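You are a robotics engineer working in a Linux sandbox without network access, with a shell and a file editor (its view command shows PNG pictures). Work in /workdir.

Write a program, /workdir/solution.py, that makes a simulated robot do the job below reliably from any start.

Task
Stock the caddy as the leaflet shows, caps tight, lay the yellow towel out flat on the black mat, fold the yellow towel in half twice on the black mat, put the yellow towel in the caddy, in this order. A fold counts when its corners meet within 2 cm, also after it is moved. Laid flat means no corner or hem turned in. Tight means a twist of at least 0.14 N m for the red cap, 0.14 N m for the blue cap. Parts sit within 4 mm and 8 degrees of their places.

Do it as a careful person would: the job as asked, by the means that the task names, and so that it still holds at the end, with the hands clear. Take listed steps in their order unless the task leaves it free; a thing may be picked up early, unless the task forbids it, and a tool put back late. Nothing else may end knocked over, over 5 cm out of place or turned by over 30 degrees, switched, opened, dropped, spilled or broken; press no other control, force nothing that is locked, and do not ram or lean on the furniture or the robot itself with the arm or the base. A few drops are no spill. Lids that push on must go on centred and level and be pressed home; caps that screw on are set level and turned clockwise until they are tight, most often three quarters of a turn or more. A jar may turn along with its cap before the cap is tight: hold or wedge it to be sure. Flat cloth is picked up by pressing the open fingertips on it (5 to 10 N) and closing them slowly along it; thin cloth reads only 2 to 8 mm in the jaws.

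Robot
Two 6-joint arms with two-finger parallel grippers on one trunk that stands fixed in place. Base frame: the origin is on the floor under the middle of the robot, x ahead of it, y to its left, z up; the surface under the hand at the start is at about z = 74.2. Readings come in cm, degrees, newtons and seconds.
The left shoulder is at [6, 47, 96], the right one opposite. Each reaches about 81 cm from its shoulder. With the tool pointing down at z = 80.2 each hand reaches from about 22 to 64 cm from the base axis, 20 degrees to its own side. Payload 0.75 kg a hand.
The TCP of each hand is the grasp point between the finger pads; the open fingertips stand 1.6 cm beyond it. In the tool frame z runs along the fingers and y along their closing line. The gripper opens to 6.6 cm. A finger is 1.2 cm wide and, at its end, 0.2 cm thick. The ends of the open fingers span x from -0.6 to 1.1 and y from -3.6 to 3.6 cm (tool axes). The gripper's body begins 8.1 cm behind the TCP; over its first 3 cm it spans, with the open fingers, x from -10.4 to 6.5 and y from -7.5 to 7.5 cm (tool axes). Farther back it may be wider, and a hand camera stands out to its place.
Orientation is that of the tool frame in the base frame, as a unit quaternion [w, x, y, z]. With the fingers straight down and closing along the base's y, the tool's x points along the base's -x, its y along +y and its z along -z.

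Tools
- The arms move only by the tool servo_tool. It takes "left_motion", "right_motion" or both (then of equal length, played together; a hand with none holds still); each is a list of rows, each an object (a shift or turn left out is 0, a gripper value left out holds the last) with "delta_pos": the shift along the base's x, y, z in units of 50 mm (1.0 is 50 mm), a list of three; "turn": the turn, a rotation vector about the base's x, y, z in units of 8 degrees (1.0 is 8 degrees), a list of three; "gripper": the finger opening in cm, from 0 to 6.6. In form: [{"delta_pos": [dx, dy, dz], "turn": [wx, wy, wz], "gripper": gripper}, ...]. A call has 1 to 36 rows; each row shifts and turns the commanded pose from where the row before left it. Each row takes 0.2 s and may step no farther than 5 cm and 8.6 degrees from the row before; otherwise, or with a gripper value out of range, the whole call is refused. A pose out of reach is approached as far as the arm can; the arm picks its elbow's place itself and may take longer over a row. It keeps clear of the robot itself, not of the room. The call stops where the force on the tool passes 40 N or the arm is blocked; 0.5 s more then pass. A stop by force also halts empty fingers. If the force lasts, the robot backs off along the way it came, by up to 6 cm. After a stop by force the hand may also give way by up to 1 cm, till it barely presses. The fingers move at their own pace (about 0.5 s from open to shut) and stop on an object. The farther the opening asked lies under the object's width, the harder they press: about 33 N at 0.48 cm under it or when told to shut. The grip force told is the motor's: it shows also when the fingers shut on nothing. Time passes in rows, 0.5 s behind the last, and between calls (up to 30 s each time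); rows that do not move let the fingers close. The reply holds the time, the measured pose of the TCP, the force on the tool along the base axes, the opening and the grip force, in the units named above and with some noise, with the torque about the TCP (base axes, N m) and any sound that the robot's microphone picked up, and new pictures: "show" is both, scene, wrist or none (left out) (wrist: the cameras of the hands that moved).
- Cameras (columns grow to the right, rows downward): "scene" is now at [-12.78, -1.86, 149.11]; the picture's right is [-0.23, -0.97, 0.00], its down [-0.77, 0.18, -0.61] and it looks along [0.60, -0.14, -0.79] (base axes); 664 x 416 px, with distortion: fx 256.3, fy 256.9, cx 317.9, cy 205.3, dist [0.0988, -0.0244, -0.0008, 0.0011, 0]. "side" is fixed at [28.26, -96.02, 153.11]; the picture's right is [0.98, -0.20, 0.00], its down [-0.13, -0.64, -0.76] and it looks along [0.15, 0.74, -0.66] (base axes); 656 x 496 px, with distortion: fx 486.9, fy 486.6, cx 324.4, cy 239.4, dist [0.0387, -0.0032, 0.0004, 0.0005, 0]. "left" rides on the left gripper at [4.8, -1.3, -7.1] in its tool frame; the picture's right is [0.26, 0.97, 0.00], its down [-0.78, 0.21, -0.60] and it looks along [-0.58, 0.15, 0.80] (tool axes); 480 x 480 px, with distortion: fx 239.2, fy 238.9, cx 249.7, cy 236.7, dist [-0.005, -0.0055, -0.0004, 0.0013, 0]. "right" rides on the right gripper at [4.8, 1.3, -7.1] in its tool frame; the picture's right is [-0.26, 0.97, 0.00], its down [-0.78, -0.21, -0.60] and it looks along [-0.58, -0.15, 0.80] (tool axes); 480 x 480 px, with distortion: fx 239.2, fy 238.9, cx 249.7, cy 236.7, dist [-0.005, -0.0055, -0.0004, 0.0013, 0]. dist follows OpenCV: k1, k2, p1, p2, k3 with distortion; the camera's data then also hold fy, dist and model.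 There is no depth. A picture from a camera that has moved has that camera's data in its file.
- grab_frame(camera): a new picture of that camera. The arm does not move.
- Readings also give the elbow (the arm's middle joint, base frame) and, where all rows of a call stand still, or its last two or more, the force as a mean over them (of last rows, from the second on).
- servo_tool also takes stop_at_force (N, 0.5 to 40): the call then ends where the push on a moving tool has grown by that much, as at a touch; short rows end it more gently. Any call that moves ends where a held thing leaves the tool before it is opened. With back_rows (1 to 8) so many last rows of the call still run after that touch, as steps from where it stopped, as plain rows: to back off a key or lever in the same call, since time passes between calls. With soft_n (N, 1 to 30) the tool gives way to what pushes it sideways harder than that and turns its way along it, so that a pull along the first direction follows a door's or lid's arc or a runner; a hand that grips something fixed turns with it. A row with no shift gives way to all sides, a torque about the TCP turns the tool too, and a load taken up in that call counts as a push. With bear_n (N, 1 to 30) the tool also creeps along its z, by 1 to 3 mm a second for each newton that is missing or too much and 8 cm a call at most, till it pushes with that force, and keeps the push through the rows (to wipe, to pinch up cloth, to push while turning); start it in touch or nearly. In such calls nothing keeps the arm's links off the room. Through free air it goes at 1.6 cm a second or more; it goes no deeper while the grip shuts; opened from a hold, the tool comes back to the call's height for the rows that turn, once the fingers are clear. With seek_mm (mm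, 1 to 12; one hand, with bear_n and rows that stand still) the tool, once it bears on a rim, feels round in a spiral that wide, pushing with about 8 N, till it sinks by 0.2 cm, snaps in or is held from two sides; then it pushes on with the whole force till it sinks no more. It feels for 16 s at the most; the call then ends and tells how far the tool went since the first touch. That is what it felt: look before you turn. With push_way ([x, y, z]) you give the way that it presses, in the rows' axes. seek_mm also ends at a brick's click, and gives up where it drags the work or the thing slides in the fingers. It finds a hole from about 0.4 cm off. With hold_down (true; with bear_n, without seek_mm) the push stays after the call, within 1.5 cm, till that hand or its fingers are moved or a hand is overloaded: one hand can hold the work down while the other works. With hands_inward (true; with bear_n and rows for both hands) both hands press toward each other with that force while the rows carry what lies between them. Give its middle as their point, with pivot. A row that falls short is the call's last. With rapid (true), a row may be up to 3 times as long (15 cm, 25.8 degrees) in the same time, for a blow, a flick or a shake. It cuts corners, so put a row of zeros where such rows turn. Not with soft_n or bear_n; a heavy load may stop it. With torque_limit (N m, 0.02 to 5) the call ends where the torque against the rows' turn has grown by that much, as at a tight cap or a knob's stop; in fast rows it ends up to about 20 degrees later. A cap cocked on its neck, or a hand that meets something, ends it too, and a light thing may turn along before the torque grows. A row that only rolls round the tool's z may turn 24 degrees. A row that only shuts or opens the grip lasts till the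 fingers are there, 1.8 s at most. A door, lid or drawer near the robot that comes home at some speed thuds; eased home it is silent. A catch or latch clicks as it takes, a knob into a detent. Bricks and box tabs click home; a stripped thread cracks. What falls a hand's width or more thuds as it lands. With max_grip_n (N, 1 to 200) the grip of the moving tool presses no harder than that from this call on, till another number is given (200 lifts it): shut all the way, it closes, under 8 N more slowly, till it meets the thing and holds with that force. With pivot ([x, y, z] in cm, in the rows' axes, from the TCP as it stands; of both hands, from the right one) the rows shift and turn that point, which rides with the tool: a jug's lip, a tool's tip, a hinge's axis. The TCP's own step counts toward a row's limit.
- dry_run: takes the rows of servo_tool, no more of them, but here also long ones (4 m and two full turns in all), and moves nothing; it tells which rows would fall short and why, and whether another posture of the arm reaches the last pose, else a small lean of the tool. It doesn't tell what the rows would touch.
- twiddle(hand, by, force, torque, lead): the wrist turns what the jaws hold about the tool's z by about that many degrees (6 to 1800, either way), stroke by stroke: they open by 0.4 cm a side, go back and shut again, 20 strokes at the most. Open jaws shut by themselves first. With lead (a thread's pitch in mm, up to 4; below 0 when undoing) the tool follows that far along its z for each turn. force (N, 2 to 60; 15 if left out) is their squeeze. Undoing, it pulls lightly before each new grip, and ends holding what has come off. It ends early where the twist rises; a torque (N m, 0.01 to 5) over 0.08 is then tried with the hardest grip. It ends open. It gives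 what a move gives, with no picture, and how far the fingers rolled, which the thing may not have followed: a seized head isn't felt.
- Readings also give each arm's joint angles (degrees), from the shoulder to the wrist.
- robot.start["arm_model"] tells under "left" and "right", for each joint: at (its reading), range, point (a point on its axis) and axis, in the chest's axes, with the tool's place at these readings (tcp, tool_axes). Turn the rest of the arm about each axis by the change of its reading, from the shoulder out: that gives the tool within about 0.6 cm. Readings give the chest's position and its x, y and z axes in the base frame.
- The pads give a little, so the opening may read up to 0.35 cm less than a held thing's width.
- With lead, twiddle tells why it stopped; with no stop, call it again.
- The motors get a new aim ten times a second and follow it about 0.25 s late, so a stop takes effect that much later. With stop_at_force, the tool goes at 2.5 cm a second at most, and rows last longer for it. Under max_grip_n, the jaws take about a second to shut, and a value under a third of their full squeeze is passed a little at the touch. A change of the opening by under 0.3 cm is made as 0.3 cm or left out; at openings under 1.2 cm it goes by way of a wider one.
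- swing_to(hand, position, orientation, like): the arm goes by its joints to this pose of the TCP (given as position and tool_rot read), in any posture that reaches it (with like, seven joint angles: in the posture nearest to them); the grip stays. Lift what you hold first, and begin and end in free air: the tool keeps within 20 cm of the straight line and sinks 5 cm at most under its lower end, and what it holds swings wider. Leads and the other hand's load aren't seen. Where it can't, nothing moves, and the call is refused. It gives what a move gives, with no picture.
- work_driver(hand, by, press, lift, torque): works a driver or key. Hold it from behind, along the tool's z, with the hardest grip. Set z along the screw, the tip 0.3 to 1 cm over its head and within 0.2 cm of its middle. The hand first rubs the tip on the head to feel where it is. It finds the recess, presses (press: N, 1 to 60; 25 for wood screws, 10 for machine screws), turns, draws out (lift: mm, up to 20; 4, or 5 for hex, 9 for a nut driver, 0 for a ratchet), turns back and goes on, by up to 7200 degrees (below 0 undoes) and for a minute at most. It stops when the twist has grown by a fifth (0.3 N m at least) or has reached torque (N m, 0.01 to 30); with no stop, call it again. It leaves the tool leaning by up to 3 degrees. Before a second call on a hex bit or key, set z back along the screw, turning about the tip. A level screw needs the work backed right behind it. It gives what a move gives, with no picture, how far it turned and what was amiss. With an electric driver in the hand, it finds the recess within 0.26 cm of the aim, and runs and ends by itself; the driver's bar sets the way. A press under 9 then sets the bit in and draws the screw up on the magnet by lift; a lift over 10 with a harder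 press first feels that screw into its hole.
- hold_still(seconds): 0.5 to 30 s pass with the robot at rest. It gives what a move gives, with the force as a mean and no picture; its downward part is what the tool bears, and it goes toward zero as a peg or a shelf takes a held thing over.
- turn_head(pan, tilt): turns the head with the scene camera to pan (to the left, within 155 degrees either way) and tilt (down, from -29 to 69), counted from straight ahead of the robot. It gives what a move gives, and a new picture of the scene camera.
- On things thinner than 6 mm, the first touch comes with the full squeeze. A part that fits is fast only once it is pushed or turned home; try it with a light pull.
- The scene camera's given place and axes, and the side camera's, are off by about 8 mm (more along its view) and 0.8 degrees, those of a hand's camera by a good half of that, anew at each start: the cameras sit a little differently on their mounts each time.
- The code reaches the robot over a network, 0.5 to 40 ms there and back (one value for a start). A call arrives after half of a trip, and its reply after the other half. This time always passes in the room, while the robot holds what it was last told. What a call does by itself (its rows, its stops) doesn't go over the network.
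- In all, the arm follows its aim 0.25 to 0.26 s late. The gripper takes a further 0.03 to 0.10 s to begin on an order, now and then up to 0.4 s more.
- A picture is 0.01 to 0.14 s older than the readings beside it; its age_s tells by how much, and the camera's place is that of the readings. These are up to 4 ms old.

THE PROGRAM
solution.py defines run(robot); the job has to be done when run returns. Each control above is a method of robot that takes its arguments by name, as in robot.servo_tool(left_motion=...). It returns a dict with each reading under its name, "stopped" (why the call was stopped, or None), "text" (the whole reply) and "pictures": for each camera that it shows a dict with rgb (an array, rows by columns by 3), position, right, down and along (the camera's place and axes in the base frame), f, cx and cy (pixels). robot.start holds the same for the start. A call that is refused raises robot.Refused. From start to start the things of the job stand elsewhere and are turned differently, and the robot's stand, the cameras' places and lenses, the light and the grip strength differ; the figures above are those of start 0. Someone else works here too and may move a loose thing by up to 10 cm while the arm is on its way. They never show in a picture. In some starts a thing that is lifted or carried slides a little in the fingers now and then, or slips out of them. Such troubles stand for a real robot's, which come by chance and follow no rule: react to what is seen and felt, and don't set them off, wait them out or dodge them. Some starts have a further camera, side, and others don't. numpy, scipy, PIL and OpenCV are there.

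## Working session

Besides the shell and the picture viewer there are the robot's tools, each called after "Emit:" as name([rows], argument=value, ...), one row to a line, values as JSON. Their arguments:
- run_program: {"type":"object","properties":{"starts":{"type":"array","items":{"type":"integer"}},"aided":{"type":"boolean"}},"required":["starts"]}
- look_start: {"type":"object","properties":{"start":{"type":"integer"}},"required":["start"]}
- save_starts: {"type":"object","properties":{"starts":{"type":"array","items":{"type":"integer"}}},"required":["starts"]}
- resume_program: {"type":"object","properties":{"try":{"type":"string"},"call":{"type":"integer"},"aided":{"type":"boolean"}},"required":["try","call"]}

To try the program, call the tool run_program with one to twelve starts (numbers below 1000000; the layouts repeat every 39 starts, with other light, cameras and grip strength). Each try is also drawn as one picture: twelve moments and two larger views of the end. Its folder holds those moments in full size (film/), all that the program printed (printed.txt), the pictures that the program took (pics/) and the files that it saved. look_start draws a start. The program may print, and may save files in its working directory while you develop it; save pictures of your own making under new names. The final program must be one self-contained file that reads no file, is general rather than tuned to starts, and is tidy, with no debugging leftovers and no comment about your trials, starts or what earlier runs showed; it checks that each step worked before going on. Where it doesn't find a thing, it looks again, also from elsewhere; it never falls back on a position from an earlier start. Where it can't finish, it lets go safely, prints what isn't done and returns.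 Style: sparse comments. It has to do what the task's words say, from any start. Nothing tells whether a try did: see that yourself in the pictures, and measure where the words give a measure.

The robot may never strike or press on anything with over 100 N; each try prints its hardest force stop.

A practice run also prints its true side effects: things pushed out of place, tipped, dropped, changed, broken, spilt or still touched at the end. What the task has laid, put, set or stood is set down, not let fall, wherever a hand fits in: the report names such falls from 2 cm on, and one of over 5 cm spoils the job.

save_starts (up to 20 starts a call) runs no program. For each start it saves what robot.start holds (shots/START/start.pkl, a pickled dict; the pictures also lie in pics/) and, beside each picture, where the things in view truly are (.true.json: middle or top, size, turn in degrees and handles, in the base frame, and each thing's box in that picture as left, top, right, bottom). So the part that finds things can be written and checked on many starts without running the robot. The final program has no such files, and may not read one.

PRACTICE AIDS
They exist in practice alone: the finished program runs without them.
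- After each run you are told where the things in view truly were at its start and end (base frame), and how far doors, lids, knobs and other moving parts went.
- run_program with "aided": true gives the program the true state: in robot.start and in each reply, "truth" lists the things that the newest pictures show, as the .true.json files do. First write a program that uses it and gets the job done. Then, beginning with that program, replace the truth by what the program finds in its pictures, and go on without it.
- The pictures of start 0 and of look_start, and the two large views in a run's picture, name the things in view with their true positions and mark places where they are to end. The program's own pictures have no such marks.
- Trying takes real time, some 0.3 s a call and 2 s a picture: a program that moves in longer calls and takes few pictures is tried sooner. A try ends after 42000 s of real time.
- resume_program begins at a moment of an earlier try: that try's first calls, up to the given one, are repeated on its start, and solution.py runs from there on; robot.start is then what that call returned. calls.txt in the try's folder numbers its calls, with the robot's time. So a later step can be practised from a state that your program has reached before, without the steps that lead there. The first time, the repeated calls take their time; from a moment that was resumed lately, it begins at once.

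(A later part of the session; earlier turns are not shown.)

```bash
cd /workdir; cat src/30_rig.py
```

```text
# ---------------------------------------------------------------- the robot

def camera_pose(picture):
    axes = np.column_stack([picture["right"], picture["down"], picture["along"]])
    return Pose(vec(*picture["position"]), Rotation.from_matrix(axes).as_matrix())


class Arm:
    """`read` and `aim` are poses as the motors count them; all others are true poses."""

    def __init__(self, name, side):
        self.name, self.side, self.shoulder = name, side, vec(6, 47 * side, 96)
        self.offsets, self.drift = np.zeros(6), np.zeros(6)
        self.mount = self.cast = self.read = self.aim = self.width = None
        self.parked = Pose(vec(22, 54 * side, 106), tool(15 * side))

    def joints(self, pose):
        wrist = pose.p - HAND * pose.R[:, 2] - self.shoulder
        d = min(norm(wrist), UPPER_ARM + FOREARM - 1e-6)
        inner = math.degrees(math.acos((UPPER_ARM ** 2 + d * d - FOREARM ** 2) / (2 * UPPER_ARM * d)))
        bend = math.degrees(math.acos((d * d - UPPER_ARM ** 2 - FOREARM ** 2) / (2 * UPPER_ARM * FOREARM)))
        upper = math.degrees(math.atan2(math.hypot(*wrist[:2]), wrist[2])) - inner
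        hand = (rot(0, 0, bearing(wrist)) @ rot(0, upper + bend, 0)).T @ pose.R
        roll, pitch = bearing(hand[:, 2]), math.degrees(math.acos(np.clip(hand[2, 2], -1, 1)))
        if abs(roll) > 90:
            roll, pitch = wrap(roll + 180), -pitch
        twist = bearing(((rot(0, 0, roll) @ rot(0, pitch, 0)).T @ hand)[:, 0])
        return vec(bearing(wrist), upper - UPPER_ARM_BEND, bend + UPPER_ARM_BEND, roll, pitch, twist)

    def forward(self, q):
        upper, fore = (rot(0, 0, q[0]) @ rot(0, angle, 0) for angle in (q[1] + UPPER_ARM_BEND, q[1] + q[2]))
        R = fore @ rot(0, 0, q[3]) @ rot(0, q[4], 0) @ rot(0, 0, q[5])
        return Pose(self.shoulder + UPPER_ARM * upper[:, 2] + FOREARM * fore[:, 2] + HAND * R[:, 2], R)

    @property
    def pose(self):
        return self.forward(self.joints(self.read) + self.offsets)

    def reaches(self, pose):
        q, clear = self.joints(pose), not (pose.at(BODY)[:, [0, 2]] < PLATFORM).all(1).any()
        return clear and -95 < q[1] < 66 and 32 < q[2] < 165 and 12 < q[4] < 120 and abs(q[5]) < 165

    def outward(self, point):
        return bearing(point - self.shoulder)

    def facing(self, point, lean=0.0, turn=0.0, local=0 * TIP, slant=0 * UP):
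        """The pose with `local` at `point` and the lean nearest to `lean` that is in reach."""
        way = self.outward(point)
        for share, angle in product((1, 0.6, 0), lean + np.array(sorted(range(-16, 96, 2), key=abs))):
            tilt = share * slant + angle * heading(way)
            pose = placing(local, point, rot(*np.cross(tilt, UP)) @ tool(way + turn))
            if self.reaches(pose):
                return pose
        raise Failure(f"the {self.name} hand can't reach that far")

    def standing(self, point, yaw, best=6, into=0.0, dip=0.0):
        """The pose with both fingertips at `point` that faces as nearly `yaw` as the reach allows, and its cost.

        It is tilted by `dip`, so that the finger toward the bearing `into` stands higher than the other."""
        options = [(abs(wrap(turn, 180)) + 0.8 * abs(lean - best) + 20 * (abs(turn) > 90), turn, lean)
                   for turn in range(-180, 180, 10) for lean in range(-30, 37, 3)
                   if abs(wrap(yaw + turn - self.outward(point))) < 150]
        for cost, turn, lean in sorted(options):
            pose = placing(TIP, point, rot(*dip * heading(into - 90)) @ tool(yaw + turn, lean))
            if self.reaches(pose) and self.reaches(pose.raised(7)):
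                return pose, cost
        return None, math.inf


class Rig:
    def __init__(self, robot):
        self.robot = robot
        self.arms = self.left, self.right = Arm("left", 1), Arm("right", -1)
        self.scene_error, self.scene_cast = np.zeros(6), None
        self.note(robot.start)
        for arm in self.arms:
            arm.aim = arm.read

    def note(self, reply):
        self.clock = reply["clock"]
        for arm in self.arms:
            w, x, y, z = reply[arm.name + "_tool_rot"]
            arm.read = Pose(vec(*reply[arm.name + "_position"]), Rotation.from_quat([x, y, z, w]).as_matrix())
            arm.width = reply[arm.name + "_grip_width"]
        return reply

    def play(self, rows, **options):
        count = len(next(iter(rows.values())))
        for first in range(0, count, 36):
            motions = {arm.name + "_motion": rows[arm][first:first + 36] for arm in rows}
            reply = self.note(self.robot.servo_tool(**motions, **options))
            LOG[-1]["aim"] = {arm.name: tuple(arm.aim) for arm in self.arms}  #dbg
            if reply["stopped"]:
                break
        for arm in rows:
            if reply["stopped"] or f"{arm.name} hand out of reach" in reply["text"]:
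                note("RESYNC", arm.name, reply["stopped"] or [s for s in reply["text"].split("\n") if "out of reach" in s])  #dbg
                arm.aim = arm.read
            elif "bear_n" in options:
                arm.aim = Pose(at_height(arm.aim.p, arm.read.p[2]), arm.aim.R)
        return reply

    def command(self, paths, step=4.5, grip=None, **options):
        """Takes the arms, in step with each other, through poses as the motors count them."""
        rows = {arm: [] for arm in paths}
        for goals in zip(*paths.values()):
            legs = [(goal.p - arm.aim.p, rotvec(goal.R @ arm.aim.R.T)) for arm, goal in zip(paths, goals)]
            sweep = 24.0 if options.get("rapid") else 8.4
            count = max(max(1, math.ceil(norm(shift) / step), math.ceil(norm(turn) / sweep)) for shift, turn in legs)
            for arm, goal, (shift, turn) in zip(paths, goals, legs):
                row = {"delta_pos": (shift / count / 5).tolist(), "turn": (turn / count / 8).tolist()}
                if grip is not None:
                    row["gripper"] = grip
                rows[arm] += [row] * count
                way = arm.joints(goal) - arm.joints(arm.aim)
                arm.aim, arm.drift = goal, np.clip(arm.drift + way / (JOINT_SLACK + 0.01), -1, 1)
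        reply = self.play(rows, **options)
        if reply["stopped"] and not {"bear_n", "torque_limit", "stop_at_force"} & set(options):
            raise Failure(reply["stopped"])
        return reply

    def move(self, paths, **options):
        return self.command({arm: [arm.forward(arm.joints(pose) - arm.offsets) for pose in path]
                             for arm, path in paths.items()}, **options)

    def steer(self, goals, **options):
        """Moves each joint by what is left of its way, and by its slack where it turns round."""
        aims = {}
        for arm, goal in goals.items():
            way = arm.joints(goal) - arm.offsets - arm.joints(arm.read)
            slack = JOINT_SLACK * (np.sign(way) - arm.drift) * 0.6 * (abs(way) > 0.15)
            aims[arm] = [arm.forward(arm.joints(arm.aim) + way + slack)]
        return self.command(aims, **options)

    def descend(self, goals, *rises):
        for rise in rises:
            if rise == rises[-1] or any(arm.pose.p[2] > goal.p[2] + rise + 0.2 for arm, goal in goals.items()):
                self.steer({arm: goal.raised(rise) for arm, goal in goals.items()}, step=2.0)

    def settle(self, goals, tolerance, tries=3):
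        for _ in range(tries):
            if max(norm(goal.p - arm.pose.p) for arm, goal in goals.items()) > tolerance:
                self.steer(goals)

    def travel(self, goals, height, **options):
        """Up, across at no less than `height`, and down."""
        paths = {}
        for arm, goal in goals.items():
            start, end = (pose.raised(max(height - pose.p[2], 0)) for pose in (arm.pose, goal))
            start, end = (pose if arm.reaches(pose) else arm.facing(pose.p) for pose in (start, end))
            middle = Pose((start.p + end.p) / 2, arm.forward((arm.joints(start) + arm.joints(end)) / 2).R)
            paths[arm] = [start, middle, end, goal, goal]
        self.move(paths, **options)
        for arm in goals:
            arm.aim = arm.aim.nudged(0.5 * arm.aim.to(arm.read))

    def jaws(self, arms, *widths, **options):
        return self.play({arm: [{"gripper": float(width)} for width in widths] for arm in arms}, **options)

    def press(self, arms, force, rows, **options):
        return self.play({arm: [{"delta_pos": [0, 0, 0]}] * rows for arm in arms}, bear_n=force, push_way=DOWN, **options)

    def park(self, *arms, **options):
        goals = {arm: arm.parked for arm in arms if norm(arm.pose.p - arm.parked.p) > 4}
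        if goals:
            self.travel(goals, 96, **options)

    def picture(self, camera):
        return self.robot.grab_frame(camera=camera)["pictures"][camera]

    def look(self, arm, hide_fingers=True):
        view = View(self.picture(arm.name), arm.pose.carry(arm.mount), arm.cast)
        if hide_fingers:
            view.hide_fingers(arm.pose, arm.width)
        return view

    def overview(self):
        picture = self.picture("scene")
        return View(picture, camera_pose(picture).nudged(self.scene_error), self.scene_cast)

    def search(self, find, name):
        """Looks over the worktop from the head, then from the hands, till find(view) gives something."""
        self.park(*self.arms)
        found = find(self.overview())
        for arm, y in ((self.left, 30), (self.left, 8), (self.right, -18), (self.right, -48)):
            if found is None:
                self.travel({arm: arm.facing(vec(40, y, 106))}, 96)
                found = find(self.look(arm))
                self.park(arm)
        if found is None:
            raise Failure(f"the {name} is not in sight")
        return found

    def calibrate(self):
        """Finds the mat, and from its edges how far the joints and the cameras are off."""
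        self.move({arm: [arm.pose.raised(8), arm.parked] for arm in self.arms}, grip=WIDE_OPEN)
        for pan, tilt in ((-25, 40), (15, 40), (-6, 48))[::-1]:
            picture = self.note(self.robot.turn_head(pan=pan, tilt=tilt))["pictures"]["scene"]
            self.scene_cast = colour_cast(picture["rgb"])
            scene = View(picture, camera_pose(picture), self.scene_cast)
            mat = spot_mat(scene)
            if mat:
                break
        else:
            raise Failure("the black mat is not in sight")
        shots = [shot for arm in self.arms for shot in self.shots_of_mat(arm, mat)]

        def model(x):
            placed = upright(mat.p + vec(x[0], x[1], 0), x[2])
            edges = mat_edges(scene, placed, scene.pose.nudged(x[3:9]))
            for arm, q, view in shots:
                offsets = x[9:15] if arm is self.left else x[15:21]
                edges += mat_edges(view, placed, arm.forward(q + offsets).carry(arm.mount))
            return edges

        spread = [2, 2, 1.5] + [0.9] * 6 + [0.7, 1, 1, 1.5, 1.5, 4] * 2
        x, quality = fit_edges(model, spread, (40, 30, 20, 12, 7, 4, 3))
        note("cal", x, quality, mat.p + vec(x[0], x[1], 0) - truth("black mat", "top"))  #dbg
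        self.scene_error, self.left.offsets, self.right.offsets = x[3:9], x[9:15], x[15:21]
        return upright(mat.p + vec(x[0], x[1], 0), x[2])

    def shots_of_mat(self, arm, mat):
        taken = []
        for swing, turn, z in ((-8, 20, 101), (10, -20, 95), (0, 0, 90)):
            way = heading(arm.outward(mat.p) + swing * arm.side)
            point = at_height(arm.shoulder + way * min(span(mat.p, arm.shoulder) - 8, 50), z)
            self.travel({arm: arm.facing(point, -8, turn * arm.side)}, 96)
            taken.append((arm.read, self.picture(arm.name)))
        self.park(arm)
        read, picture = taken[0]
        rgb = np.mean([shot["rgb"] for _, shot in taken], 0).astype(np.uint8)
        arm.cast = colour_cast(np.vstack([shot["rgb"] for _, shot in taken]))
        arm.mount = fit_mount(View({**picture, "rgb": rgb}, read.relative(camera_pose(picture)), arm.cast), arm.width)
        note("mount", arm.name, arm.mount.p)  #dbg
        shots = []
        for read, picture in taken:
            view = View(picture, read.carry(arm.mount), arm.cast)
            view.hide_fingers(read, arm.width)
            shots.append((arm, arm.joints(read), view))
        return shots
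```

```bash
cd /workdir; sed -n 283,297p src/50_cloth.py; python3 dev/t73.py 061 2>&1 | head -220
```

```text
                    hold.deepen()
            if not missing:
                return
        raise Failure("the towel doesn't come into the fingers")

    def iron(self, strokes):
        goals = {arm: stroke.pose(arm) for arm, stroke in strokes.items()}
        self.rig.travel({arm: goal.raised(5) for arm, goal in goals.items()}, 82, grip=0)
        self.touch(goals, 2)
        for arm in goals: snap(self.rig, arm, "anchored")  #dbg
        self.sweep({arm: stroke.way + 180 for arm, stroke in strokes.items()}, dict.fromkeys(goals, -1.5), WIDE_OPEN, 2, 7)
        for arm in goals: snap(self.rig, arm, "swept")  #dbg
        self.rig.move({arm: [arm.pose.raised(7)] for arm in goals}, step=2.0)
        for arm in goals: snap(self.rig, arm, "ironed")  #dbg

061_start1 strip (-0.6 -1.3) (-0.4 -0.4)
    @freed   31.7 L2-L1 (-0.8 -2.0) L3-L4 ( 0.0  1.2) L4-L1 (-31.6  1.0) z [0.3 0.7 1.8 0.3]
    @ironed  33.7 L2-L1 (-1.9 -2.9) L3-L4 (-1.8  1.2) L4-L1 (-31.8  0.9) z [0.3 0.7 0.3 0.3]
    @freed   3.7 L2-L1 (-2.5 -2.7) L3-L4 ( 3.0  0.5) L4-L1 (-3.5 -0.9) z [0.3 0.6 1.9 1. ]
    @ironed  3.5 L2-L1 (-2.2 -2.7) L3-L4 ( 2.4  0.7) L4-L1 (-1.9 -1.6) z [0.3 0.7 1.1 1. ]
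    @patted  3.5 L2-L1 (-2.2 -2.7) L3-L4 ( 2.6  0.9) L4-L1 (-2.1 -1.8) z [0.3 0.6 1.1 0.8]
    @survey  3.5 L2-L1 (-2.2 -2.7) L3-L4 ( 2.6  0.9) L4-L1 (-2.1 -1.8) z [0.3 0.6 1.1 0.8]
    @freed   28.3 L2-L1 (-13.9 -19.7) L3-L4 (-11.6 -25.8) L4-L1 (-1.3  4.6) z [0.3 2.2 1.5 0.3]
    @patted  28.2 L2-L1 (-14.0 -20.1) L3-L4 (-11.0 -26.0) L4-L1 (-1.3  4.6) z [0.3 1.4 1.5 0.3]
    @stowed  28.2 L2-L1 (-14.0 -20.1) L3-L4 (-11.0 -26.0) L4-L1 (-1.3  4.6) z [0.3 1.4 1.5 0.3]
061_start2 strip (-0.2 -0.1) ( 0.0  0.3)
    @freed   1.4 L2-L1 ( 0.2 -0.1) L3-L4 ( 1.3  0.4) L4-L1 (-0.9 -0.1) z [0.7 0.9 2.1 2.2]
    @ironed  2.1 L2-L1 ( 0.3 -0.1) L3-L4 ( 0.1  0.2) L4-L1 ( 2.0  0.0) z [0.4 0.5 0.5 1.1]
    @patted  2.1 L2-L1 ( 0.4 -0.1) L3-L4 ( 0.1  0.2) L4-L1 ( 2.0  0.0) z [0.4 0.5 0.4 0.8]
    @survey  1.8 L2-L1 ( 0.3 -0.1) L3-L4 ( 0.9  0.4) L4-L1 ( 0.9 -0.2) z [0.4 0.5 0.9 1. ]
    @freed   2.1 L2-L1 ( 1.0  0.2) L3-L4 (-0.6 -0.4) L4-L1 ( 2.1  0.4) z [0.6 0.5 0.7 2.1]
    @patted  1.5 L2-L1 ( 0.8  0.1) L3-L4 (-0.5 -0.2) L4-L1 ( 1.5 -0.3) z [0.5 0.5 0.7 1.1]
    @freed   1.9 L2-L1 (-1.0  0.7) L3-L4 (-0.6 -0.6) L4-L1 ( 0.7  1.6) z [0.8 2.3 1.2 1.3]
    @patted  2.3 L2-L1 (-0.6  1.1) L3-L4 (-1.1 -0.4) L4-L1 ( 1.5  1.7) z [0.6 1.1 0.6 0.9]
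    @freed   2.0 L2-L1 ( 0.2 -0.3) L3-L4 ( 1.4  1.3) L4-L1 ( 0.1 -2.0) z [1.1 2.6 1.  1.4]
    @patted  2.6 L2-L1 (-0.4  1.2) L3-L4 ( 1.8 -0.3) L4-L1 (-0.6 -0.5) z [0.9 0.5 0.8 2.7]
    @stowed  2.8 L2-L1 (-0.4  1.2) L3-L4 ( 2.4  0.2) L4-L1 (-1.1 -1.2) z [0.7 0.6 0.7 0.5]
061_start6 strip (-0.5  0.2) ( 0.2  0.2)
    @freed   4.5 L2-L1 (-0.8 -0.5) L3-L4 (-0.4  1.2) L4-L1 (-3.8  0.4) z [0.3 0.9 3.7 3.3]
    @ironed  2.4 L2-L1 (-0.6 -0.6) L3-L4 ( 0.6  0.2) L4-L1 ( 1.1 -0.2) z [0.3 0.4 0.6 1.3]
    @patted  2.3 L2-L1 (-0.7 -0.7) L3-L4 ( 0.7  0.2) L4-L1 ( 0.8 -0.4) z [0.3 0.4 0.7 1.5]
    @survey  2.3 L2-L1 (-0.7 -0.7) L3-L4 ( 0.7  0.2) L4-L1 ( 0.8 -0.4) z [0.3 0.4 0.7 1.5]
    @freed   1.5 L2-L1 (-0.3 -0.4) L3-L4 ( 0.4 -0.8) L4-L1 ( 0.8  0.3) z [0.3 0.4 2.1 3.2]
    @patted  1.9 L2-L1 (-0.4 -0.4) L3-L4 ( 0.1 -1.9) L4-L1 ( 0.7  0.4) z [0.3 0.4 0.9 2.4]
    @freed   2.5 L2-L1 (-0.8  0.1) L3-L4 ( 0.4 -0.6) L4-L1 (-2.4 -0.7) z [0.5 0.7 0.5 0.6]
    @patted  2.8 L2-L1 (-0.4 -0.2) L3-L4 ( 0.4 -0.7) L4-L1 (-2.4 -1.2) z [0.5 0.5 0.5 0.5]
    @stowed  2.8 L2-L1 (-0.4 -0.2) L3-L4 ( 0.4 -0.7) L4-L1 (-2.4 -1.2) z [0.5 0.5 0.5 0.5]
061_start9 strip (-1.1  1.5) ( 0.4  0.1)
    @freed   2.3 L2-L1 (-1.3  1.2) L3-L4 ( 0.9  0.0) L4-L1 (-2.3  0.3) z [0.3 0.4 2.6 2.5]
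    @ironed  1.8 L2-L1 (-1.3  1.2) L3-L4 ( 0.5  0.1) L4-L1 (-0.5 -0.1) z [0.3 0.4 1.5 1.8]
    @patted  1.8 L2-L1 (-1.3  1.2) L3-L4 ( 0.7  0.3) L4-L1 (-0.7 -0.3) z [0.3 0.4 1.5 1.7]
    @survey  1.8 L2-L1 (-1.3  1.2) L3-L4 ( 0.7  0.3) L4-L1 (-0.7 -0.3) z [0.3 0.4 1.5 1.7]
    @freed   22.0 L2-L1 (-8.5 -18.6) L3-L4 (-0.4  0.0) L4-L1 (-10.3 -19.2) z [5.  0.6 1.2 1.8]
    @patted  21.7 L2-L1 (-8.6 -18.5) L3-L4 (-0.1 -0.1) L4-L1 (-11.0 -18.5) z [4.9 0.7 0.5 0.7]
    @stowed  21.7 L2-L1 (-8.6 -18.5) L3-L4 (-0.1 -0.1) L4-L1 (-11.0 -18.5) z [4.9 0.7 0.5 0.7]
061_start11 strip ( 0.6  0.3) ( 1.3 -0.8)
    @freed   3.2 L2-L1 (-0.7 -0.8) L3-L4 ( 1.8 -0.1) L4-L1 (-3.2 -0.5) z [0.8 0.7 1.6 2.6]
    @ironed  1.5 L2-L1 (-0.5 -0.5) L3-L4 ( 0.7  0.5) L4-L1 (-1.2 -0.9) z [0.4 0.5 1.4 2.3]
    @patted  2.0 L2-L1 (-0.6 -0.7) L3-L4 ( 0.9  0.7) L4-L1 (-1.6 -1.2) z [0.4 0.5 1.3 2.2]
    @survey  2.0 L2-L1 (-0.6 -0.7) L3-L4 ( 0.9  0.7) L4-L1 (-1.6 -1.2) z [0.4 0.5 1.3 2.2]
    @freed   2.1 L2-L1 (-0.2 -0.4) L3-L4 (-0.1  1.1) L4-L1 (-1.0 -1.9) z [1.  1.  2.5 3.3]
    @patted  1.9 L2-L1 (-0.2 -0.1) L3-L4 ( 1.0  1.5) L4-L1 (-1.1 -1.6) z [0.6 0.6 1.5 2.2]
    @freed   2.0 L2-L1 ( 0.0 -0.6) L3-L4 ( 2.0  0.3) L4-L1 (-1.1 -1.4) z [1.  1.9 3.  2.8]
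    @patted  3.0 L2-L1 ( 0.1 -1.3) L3-L4 ( 1.3  0.6) L4-L1 (-0.7 -2.9) z [0.5 0.5 0.7 1.4]
    @stowed  3.0 L2-L1 ( 0.1 -1.3) L3-L4 ( 1.3  0.6) L4-L1 (-0.7 -2.9) z [0.5 0.5 0.7 1.4]
061_start13 strip (-0.1 -1.9) ( 0.0 -0.2)
    @freed   31.1 L2-L1 (-0.3 -2.2) L3-L4 (-0.6 -0.8) L4-L1 (-30.5  1.2) z [0.3 0.3 0.3 0.3]
    @ironed  32.2 L2-L1 (-0.3 -2.2) L3-L4 (-0.7 -1.4) L4-L1 (-31.5  1.2) z [0.3 0.3 0.3 0.3]
    @freed   30.0 L2-L1 (-0.3 -2.2) L3-L4 (-0.6 -1.3) L4-L1 (-29.4  0.9) z [0.3 0.3 0.3 0.3]
    @ironed  29.8 L2-L1 (-0.3 -2.2) L3-L4 (-0.6 -1.4) L4-L1 (-29.2  0.9) z [0.3 0.3 0.3 0.3]
    @freed   26.2 L2-L1 (-0.3 -2.2) L3-L4 (-0.1 -1.8) L4-L1 (-26.1  0.7) z [0.3 0.3 0.3 0.3]
    @ironed  26.4 L2-L1 (-0.3 -2.2) L3-L4 (-0.4 -2.1) L4-L1 (-26.0  0.6) z [0.3 0.3 0.3 0.3]
061_start18 strip ( 0.7  0.5) ( 0.9 -0.3)
    @freed   22.5 L2-L1 (-4.0 -4.0) L3-L4 (14.4 -12.9) L4-L1 (-20.3  9.8) z [1.3 0.3 1.  0.3]
    @ironed  22.5 L2-L1 (-4.0 -4.0) L3-L4 (14.3 -13.9) L4-L1 (-20.3  9.8) z [1.3 0.3 0.3 0.3]
    @patted  22.5 L2-L1 (-4.0 -4.0) L3-L4 (14.2 -14.1) L4-L1 (-20.3  9.8) z [1.3 0.3 0.4 0.3]
    @survey  22.5 L2-L1 (-4.0 -4.0) L3-L4 (14.2 -14.1) L4-L1 (-20.3  9.8) z [1.3 0.3 0.4 0.3]
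061_start19 strip (-0.7 -2.0) (-0.7 -0.6)
    @freed   32.2 L2-L1 (-1.8 -3.2) L3-L4 ( 0.1 -0.3) L4-L1 (-32.2 -0.6) z [0.3 0.4 0.3 0.3]
    @ironed  33.8 L2-L1 (-1.8 -3.2) L3-L4 (-1.5  0.1) L4-L1 (-32.3 -0.7) z [0.3 0.4 0.6 0.3]
    @freed   34.3 L2-L1 (-3.5 -5.4) L3-L4 (-2.2 -0.7) L4-L1 (-32.1 -0.8) z [0.3 0.5 0.6 0.3]
    @ironed  33.7 L2-L1 (-3.5 -5.4) L3-L4 (-1.6 -0.8) L4-L1 (-32.1 -0.8) z [0.3 0.5 0.3 0.3]
    @freed   32.2 L2-L1 (-3.5 -5.4) L3-L4 ( 1.5 -1.2) L4-L1 (-32.2 -0.8) z [0.3 0.5 0.4 0.3]
    @ironed  32.2 L2-L1 (-3.5 -5.4) L3-L4 ( 0.6 -0.7) L4-L1 (-32.2 -0.8) z [0.3 0.5 0.6 0.3]
061_start23 strip ( 0.3  0.6) ( 0.5 -0.6)
    @freed   4.7 L2-L1 (-0.7 -0.4) L3-L4 ( 0.3  0.0) L4-L1 (-4.5  1.2) z [0.3 0.4 1.9 2.1]
    @ironed  2.1 L2-L1 (-0.7 -0.5) L3-L4 (-0.5  0.8) L4-L1 ( 1.4 -0.7) z [0.3 0.4 1.  1.3]
    @patted  2.0 L2-L1 (-0.8 -0.5) L3-L4 (-0.2  0.9) L4-L1 ( 1.2 -0.8) z [0.3 0.4 1.  1.1]
    @survey  1.7 L2-L1 (-1.2 -0.4) L3-L4 ( 0.1  0.9) L4-L1 ( 0.3 -0.8) z [0.3 0.4 1.2 1.2]
    @freed   1.9 L2-L1 ( 0.0  0.1) L3-L4 ( 0.4  0.3) L4-L1 (-1.2 -1.4) z [1.1 1.3 1.4 2. ]
    @patted  3.2 L2-L1 (-0.2 -0.6) L3-L4 ( 1.0  0.0) L4-L1 (-1.5 -2.8) z [0.6 0.7 1.  0.8]
    @stowed  3.2 L2-L1 (-0.2 -0.6) L3-L4 ( 1.0  0.0) L4-L1 (-1.5 -2.8) z [0.6 0.7 1.  0.8]
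061_start25 strip ( 0.1  0.8) ( 0.2  0.7)
    @freed   2.0 L2-L1 (-0.6 -0.4) L3-L4 ( 1.3  0.7) L4-L1 (-2.0  0.3) z [0.3 1.  2.1 1.6]
    @ironed  2.1 L2-L1 (-0.4 -0.4) L3-L4 ( 0.5  0.5) L4-L1 ( 0.7  0.4) z [0.3 0.9 1.5 1. ]
    @patted  1.9 L2-L1 (-0.4 -0.4) L3-L4 ( 0.6  0.6) L4-L1 ( 0.5  0.2) z [0.3 0.8 1.5 0.9]
    @survey  1.9 L2-L1 (-0.4 -0.4) L3-L4 ( 0.6  0.6) L4-L1 ( 0.5  0.2) z [0.3 0.8 1.5 0.9]
    @freed   1.5 L2-L1 ( 0.3  0.1) L3-L4 ( 0.8 -1.0) L4-L1 (-0.2 -0.4) z [0.5 2.5 1.9 2.3]
    @patted  2.3 L2-L1 (-0.3 -0.7) L3-L4 ( 0.6 -0.6) L4-L1 ( 0.2 -1.6) z [0.5 0.7 0.5 0.5]
    @stowed  2.3 L2-L1 (-0.3 -0.7) L3-L4 ( 0.6 -0.6) L4-L1 ( 0.2 -1.6) z [0.5 0.7 0.5 0.5]
061_start32 strip (-0.5  1.3) ( 1.7 -1.4)
    @freed   2.3 L2-L1 (-1.9 -0.2) L3-L4 ( 1.3  1.6) L4-L1 (-2.3 -0.3) z [0.8 1.4 3.9 1.7]
    @ironed  2.9 L2-L1 (-1.7 -0.5) L3-L4 ( 2.6  1.2) L4-L1 (-1.9 -0.8) z [0.4 0.8 1.8 0.9]
    @patted  2.6 L2-L1 (-1.7 -0.5) L3-L4 ( 2.4  1.0) L4-L1 (-1.9 -0.8) z [0.6 0.7 2.  0.8]
    @survey  3.6 L2-L1 (-1.6 -0.4) L3-L4 ( 2.5  1.0) L4-L1 (-0.8  0.1) z [0.7 0.8 1.6 0.8]
    @freed   1.1 L2-L1 ( 0.0  1.1) L3-L4 ( 0.2 -0.5) L4-L1 ( 0.5  0.7) z [0.8 1.4 2.9 1.6]
    @patted  1.8 L2-L1 (-0.3  1.1) L3-L4 ( 1.7 -0.5) L4-L1 (-0.9  1.0) z [0.5 0.7 2.1 0.7]
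    @stowed  1.8 L2-L1 (-0.3  1.1) L3-L4 ( 1.7 -0.5) L4-L1 (-0.9  1.0) z [0.5 0.7 2.1 0.7]
061_start34 strip (-0.1 -0.1) (-0.2 -0.1)
    @freed   2.1 L2-L1 (-0.7 -0.6) L3-L4 ( 1.7  0.2) L4-L1 (-2.1 -0.1) z [0.7 0.8 0.8 1.6]
    @ironed  1.6 L2-L1 (-0.8 -0.6) L3-L4 ( 1.6  0.1) L4-L1 (-1.4 -0.3) z [0.5 0.6 0.7 1.2]
    @patted  1.7 L2-L1 (-0.7 -0.5) L3-L4 ( 1.7  0.3) L4-L1 (-1.3 -0.4) z [0.6 0.6 0.6 1.2]
    @survey  1.7 L2-L1 (-0.7 -0.5) L3-L4 ( 1.7  0.3) L4-L1 (-1.3 -0.4) z [0.6 0.6 0.6 1.2]
    @freed   2.0 L2-L1 (-0.7 -0.8) L3-L4 ( 0.4 -1.2) L4-L1 (-1.0 -0.7) z [0.5 0.5 0.8 1.2]
    @patted  2.4 L2-L1 (-0.9 -0.8) L3-L4 ( 1.3 -1.8) L4-L1 (-1.9 -0.5) z [0.5 0.5 0.5 0.8]
    @stowed  2.4 L2-L1 (-0.9 -0.8) L3-L4 ( 1.3 -1.8) L4-L1 (-1.9 -0.5) z [0.5 0.5 0.5 0.8]
```

```bash
cd /workdir; python3 dev/t82.py 061 2>&1 | head -70; cat dev/t82.py | head -40; python3 dev/t80.py 061 | head -80
```

```text
061_1    freed ( 0.1  0.8 0.7) ( 0.6  0.2 0.2) | strip (-0.6 -1.3 0.6) (-0.4 -0.4 0.0) 0.88
061_2    freed ( 0.2  0.5 0.4) ( 0.2  0.6 0.8) | strip (-0.2 -0.1 0.5) ( 0.0  0.3 0.7) 0.00
061_6    freed (-0.4  0.6 1.1) ( 0.3  0.8 0.3) | strip (-0.5  0.2 0.6) ( 0.2  0.2 0.3) 0.00
061_9    freed (-1.1  0.9 0.2) ( 0.5  0.9 -0.3) | strip (-1.1  1.5 0.1) ( 0.4  0.1 0.1) 0.00
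061_11   freed ( 1.2  0.4 -0.3) ( 1.8  0.5 -0.2) | strip ( 0.6  0.3 0.1) ( 1.3 -0.8 -0.1) 0.00
061_13   freed ( 0.8  0.6 1.3) ( 0.8  0.8 0.3) | strip (-0.1 -1.9 0.0) ( 0.0 -0.2 0.0) 0.61
061_18   freed ( 0.4  0.1 -0.2) ( 1.0 -0.4 1.5) | strip ( 0.7  0.5 -0.4) ( 0.9 -0.3 1.0) 0.00
061_19   freed (-0.1  0.7 1.2) ( 0.4  0.7 1.1) | strip (-0.7 -2.0 0.3) (-0.7 -0.6 0.8) 0.88
061_23   freed ( 0.5  0.8 0.5) ( 1.2  0.8 -0.1) | strip ( 0.3  0.6 0.3) ( 0.5 -0.6 -0.1) 0.00
061_25   freed ( 0.0  0.8 1.1) ( 0.3  1.0 0.4) | strip ( 0.1  0.8 0.6) ( 0.2  0.7 0.1) 0.00
061_32   freed (-0.4  1.2 1.3) ( 1.5 -0.5 0.3) | strip (-0.5  1.3 1.1) ( 1.7 -1.4 -1.1) 0.00
061_34   freed (-0.5  0.5 0.8) (-0.1  1.2 0.8) | strip (-0.1 -0.1 0.4) (-0.2 -0.1 0.9) 0.00
import sys,re,json,glob,numpy as np
def own(l):
    m=re.search(r'own (\[\[.*\]\])',l); return np.array(json.loads(m.group(1))) if m else None
f=lambda v:'(%4.1f %4.1f %3.1f)'%tuple(v)
for run in sys.argv[1:]:
  for d in sorted(glob.glob(f'runs/{run}_start*'),key=lambda s:int(s.split('start')[1])):
    L=open(d+'/notes.txt').read().split('\n'); ends=[i for i,l in enumerate(L) if ' ends ' in l]
    for e in ends[:1]:
        nx=[i for i in range(e,len(L)) if '@survey' in L[i]][0]
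        c=own(L[nx]); o=np.argsort(c[:,0]); near,far=o[:2],o[2:]
        ov=own(L[max(i for i in range(e) if '@over' in L[i])]); key=lambda k:ov[k,2]
        near=sorted(near,key=key); far=sorted(far,key=key); order=[far[0],far[1],near[1],near[0]]
        fr=[i for i in range(e,len(L)) if '@freed right' in L[i]][0]
        a,b=own(L[fr])[order],c[order]
        pk=[i for i in range(nx,len(L)) if '@peeled' in L[i]]
        print('%-8s'%d[5:].replace('start',''),'freed',f(a[1]-a[0]),f(a[2]-a[3]),'| strip',f(b[1]-b[0]),f(b[2]-b[3]),L[pk[0]].split()[2] if pk else '')
061_start1
   mark-L1 ( 0.6 -0.5) L2-L1 (-2.5 -2.6)
   top-L4 (-0.0  0.3) z 1.0 outline-L1 ( 0.9 -1.9) L2 (-2.2 -2.7) L3 ( 0.5 -0.9) L4 (-1.9 -1.6) seen 2.8 true 3.5 
   top-L4 ( 0.0  0.3) z 0.8 outline-L1 ( 0.8 -2.0) L2 (-2.2 -2.7) L3 ( 0.5 -0.9) L4 (-2.1 -1.8) seen 2.9 true 3.5 
   top-L4 (-10.0 -25.0) z 0.3 outline-L1 (-13.5 -20.0) L2 (-14.0 -20.1) L3 (-12.3 -21.4) L4 (-1.3  4.6) seen 2.2 true 28.3 
061_start2
   mark-L1 ( 1.0  0.2) L2-L1 ( 0.1  0.0)
   top-L4 (-0.2  0.4) z 1.1 outline-L1 ( 1.8  0.1) L2 ( 0.3 -0.1) L3 ( 2.1  0.2) L4 ( 2.0  0.0) seen 0.3 true 2.1 
   top-L4 (-0.2  0.2) z 0.8 outline-L1 ( 1.9  0.1) L2 ( 0.4 -0.1) L3 ( 2.1  0.2) L4 ( 2.0  0.0) seen 0.2 true 2.1 
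   top-L4 (-0.2  0.3) z 1.0 outline-L1 ( 1.5  0.1) L2 ( 0.3 -0.1) L3 ( 1.8  0.2) L4 ( 0.9 -0.2) seen 0.8 true 1.9 
   top-L4 ( 0.1  0.2) z 0.5 outline-L1 (-0.9 -1.1) L2 (-0.4  1.2) L3 ( 1.3 -1.0) L4 (-1.1 -1.2) seen 0.1 true 2.8 bay
061_start6
   mark-L1 ( 0.2  0.6) L2-L1 (-0.8 -0.5)
   top-L4 (-0.7  0.9) z 1.3 outline-L1 ( 1.6  0.1) L2 (-0.6 -0.6) L3 ( 1.7  0.0) L4 ( 1.1 -0.2) seen 1.3 true 2.4 
   top-L4 (-0.8  0.9) z 1.5 outline-L1 ( 1.4  0.1) L2 (-0.7 -0.7) L3 ( 1.5 -0.2) L4 ( 0.8 -0.4) seen 1.4 true 2.3 
   top-L4 (-0.0 -0.1) z 0.5 outline-L1 (-2.5 -2.1) L2 (-0.4 -0.2) L3 (-2.0 -1.9) L4 (-2.4 -1.2) seen 0.8 true 2.8 bay
061_start9
   mark-L1 ( 0.3  0.1) L2-L1 (-1.3  1.2)
   top-L4 (-0.7  0.1) z 1.8 outline-L1 (-0.0 -0.0) L2 (-1.3  1.2) L3 ( 0.0  0.0) L4 (-0.5 -0.1) seen 1.1 true 2.1 
   top-L4 (-0.8  0.1) z 1.7 outline-L1 (-0.1 -0.2) L2 (-1.3  1.2) L3 ( 0.0  0.0) L4 (-0.7 -0.3) seen 1.4 true 2.1 
   top-L4 (-0.4 -0.1) z 0.7 outline-L1 (-10.9 -19.0) L2 (-8.6 -18.5) L3 (-11.1 -18.6) L4 (-11.0 -18.5) seen 0.6 true 22.1 bay
061_start11
   mark-L1 ( 0.1 -0.6) L2-L1 (-0.8 -0.9)
   top-L4 (-0.1  0.8) z 2.3 outline-L1 ( 0.8 -0.9) L2 (-0.5 -0.5) L3 (-0.5 -0.4) L4 (-1.2 -0.9) seen 2.2 true 2.4 
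   top-L4 (-0.1  0.8) z 2.2 outline-L1 ( 0.6 -1.0) L2 (-0.6 -0.7) L3 (-0.7 -0.5) L4 (-1.6 -1.2) seen 2.4 true 2.7 
   top-L4 (-0.1  0.1) z 1.4 outline-L1 (-0.6 -2.7) L2 ( 0.1 -1.3) L3 ( 0.6 -2.3) L4 (-0.7 -2.9) seen 0.2 true 3.1 bay
061_start13
061_start18
   mark-L1 (-3.7 -3.2) L2-L1 (-4.0 -4.0)
   top-L4 (14.2 -13.9) z 0.3 outline-L1 (-3.6 -4.1) L2 (-4.0 -4.0) L3 (-6.0 -4.1) L4 (-20.3  9.8) seen 2.6 true 22.6 
   top-L4 (14.1 -14.0) z 0.3 outline-L1 (-3.6 -4.4) L2 (-4.0 -4.0) L3 (-6.1 -4.3) L4 (-20.3  9.8) seen 2.6 true 22.6 
061_start19
061_start23
   mark-L1 ( 0.3  0.1) L2-L1 (-0.7 -0.4)
   top-L4 (-0.4  0.6) z 1.3 outline-L1 ( 1.9 -0.8) L2 (-0.7 -0.5) L3 ( 0.9  0.1) L4 ( 1.4 -0.7) seen 1.1 true 2.3 
   top-L4 (-0.5  0.5) z 1.1 outline-L1 ( 2.0 -0.8) L2 (-0.8 -0.5) L3 ( 1.0  0.1) L4 ( 1.2 -0.8) seen 1.3 true 2.1 
   top-L4 (-0.4  0.5) z 1.2 outline-L1 ( 1.5 -0.8) L2 (-1.2 -0.4) L3 ( 0.4  0.1) L4 ( 0.3 -0.8) seen 1.7 true 1.9 
   top-L4 ( 0.1  0.2) z 0.8 outline-L1 (-1.1 -2.6) L2 (-0.2 -0.6) L3 (-0.5 -2.8) L4 (-1.5 -2.8) seen 0.3 true 3.2 bay
061_start25
   mark-L1 ( 0.8  0.2) L2-L1 (-0.7 -0.4)
   top-L4 ( 0.1 -0.0) z 1.0 outline-L1 ( 1.6 -0.5) L2 (-0.4 -0.4) L3 ( 1.2  0.9) L4 ( 0.7  0.4) seen 1.2 true 2.1 
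   top-L4 (-0.0 -0.1) z 0.9 outline-L1 ( 1.5 -0.5) L2 (-0.4 -0.4) L3 ( 1.1  0.8) L4 ( 0.5  0.2) seen 1.3 true 2.0 
   top-L4 ( 0.4 -0.1) z 0.5 outline-L1 ( 0.3 -1.8) L2 (-0.3 -0.7) L3 ( 0.8 -2.2) L4 ( 0.2 -1.6) seen 0.3 true 2.3 bay
061_start32
   mark-L1 ( 1.0  0.2) L2-L1 (-2.0  0.1)
   top-L4 ( 0.3  0.5) z 0.9 outline-L1 ( 1.6 -0.6) L2 (-1.7 -0.5) L3 ( 0.7  0.4) L4 (-1.9 -0.8) seen 3.2 true 3.0 
   top-L4 ( 0.3  0.5) z 0.8 outline-L1 ( 1.3 -0.7) L2 (-1.7 -0.5) L3 ( 0.5  0.2) L4 (-1.9 -0.8) seen 2.9 true 2.9 
   top-L4 ( 0.4  0.5) z 0.8 outline-L1 ( 2.5 -0.2) L2 (-1.6 -0.4) L3 ( 1.7  1.1) L4 (-0.8  0.1) seen 3.0 true 3.7 
   top-L4 ( 1.1  0.4) z 0.7 outline-L1 ( 0.2  0.4) L2 (-0.3  1.1) L3 ( 0.8  0.5) L4 (-0.9  1.0) seen 1.0 true 2.3 bay
061_start34
   mark-L1 ( 0.6  0.6) L2-L1 (-0.7 -0.6)
   top-L4 (-0.2  0.7) z 1.2 outline-L1 ( 0.2  0.1) L2 (-0.8 -0.6) L3 ( 0.2 -0.2) L4 (-1.4 -0.3) seen 1.9 true 1.7 
   top-L4 (-0.3  0.8) z 1.2 outline-L1 ( 0.4  0.1) L2 (-0.7 -0.5) L3 ( 0.4 -0.1) L4 (-1.3 -0.4) seen 1.9 true 1.8 
   top-L4 ( 1.8 -1.4) z 0.8 outline-L1 (-1.1 -1.6) L2 (-0.9 -0.8) L3 (-0.6 -2.3) L4 (-1.9 -0.5) seen 1.1 true 2.4 bay
```

```bash
cd /workdir; grep -h "@stowed" runs/061_start*/notes.txt | cut -c1-110; python3 dev/t63.py 061 @bay:0 2 6 9 11 23 25 32 34 1 2>&1 | tail -3; sed -n 1,30p dev/t63.py
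```

```text
654 @stowed 370.69 [2.97 7.50 0.00] 20.04 2.19 open 0.33 top 80.1 own [[43.6,-27.5,74.3],[44.9,-32.1,74.3],[30
744 @stowed 188.50 [-3.83 0.11 0.00] 10.85 0.20 open 0.2 top 78.1 own [[29.0,-52.1,74.5],[29.5,-53.1,74.7],[28
717 @stowed 170.00 [-3.78 -1.40 0.00] 10.04 0.07 open 0.19 top 79.4 own [[28.0,-64.3,74.5],[29.1,-63.1,74.7],[
633 @stowed 190.00 [-1.10 0.55 0.00] 9.35 0.31 open 0.2 top 78.4 own [[31.1,-50.2,74.7],[30.8,-52.4,75.0],[29.
603 @stowed 188.31 [-0.98 0.06 0.00] 8.63 0.27 open 0.19 top 78.5 own [[30.9,-53.1,74.5],[31.5,-53.7,74.5],[30
712 @stowed 184.31 [-2.38 1.46 0.00] 9.81 1.00 open 0.19 top 78.9 own [[30.6,-52.3,74.5],[29.7,-51.3,74.7],[31
603 @stowed 182.38 [-1.83 0.28 0.00] 9.73 1.07 open 0.18 top 78.8 own [[30.1,-52.0,74.5],[30.4,-53.5,74.5],[29
645 @stowed 192.44 [-3.60 -1.13 0.00] 10.58 0.82 open 0.21 top 78.1 own [[30.2,-51.7,74.5],[28.6,-53.4,74.5],[
690 @stowed 192.69 [-1.04 1.76 0.00] 10.60 0.57 open 0.2 top 79.5 own [[39.6,-48.4,78.9],[31.0,-66.9,74.7],[28
# usage: t63.py RUN tag:k,tag:k starts... : k-th snap with the tag after the last "@end" note ('find' = look before)
exec(open('/workdir/dev/lib.py').read())
fs=[];lab=[]
for s in sys.argv[3:]:
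    r=Replay(f'{sys.argv[1]}_start{s}'); L=[l.split() for l in open(r.dir+'/notes.txt') if l.split()[0].isdigit()]
    k=next(i for i,w in enumerate(L) if w[1]=='@'+os.environ.get('FROM','end'))
    for tag in sys.argv[2].split(','):
        t,j=tag.split(':'); ws=[w for w in L[k:] if w[1]==t]; w=ws[int(j)] if len(ws)>int(j) else None
        c=[(n,c) for (n,c) in r.files if w and n==int(w[0])]
        fs.append(r.files[c[0]] if c else fs[-1]); lab.append(f'{s} {t} {w and w[0]}')
mont(fs,'v/a.png',int(os.environ.get('COLS',len(sys.argv[2].split(',')))),int(os.environ.get('W',320)),lab)
```

```bash
cd /workdir; COLS=3 W=400 python3 dev/t63.py 061 @bay:0 2 6 9 11 23 25 32 34 1 2>&1 | tail -3; diff src/50_cloth.py dev/cloth_v17.py | head
```

```text
(no output)
```

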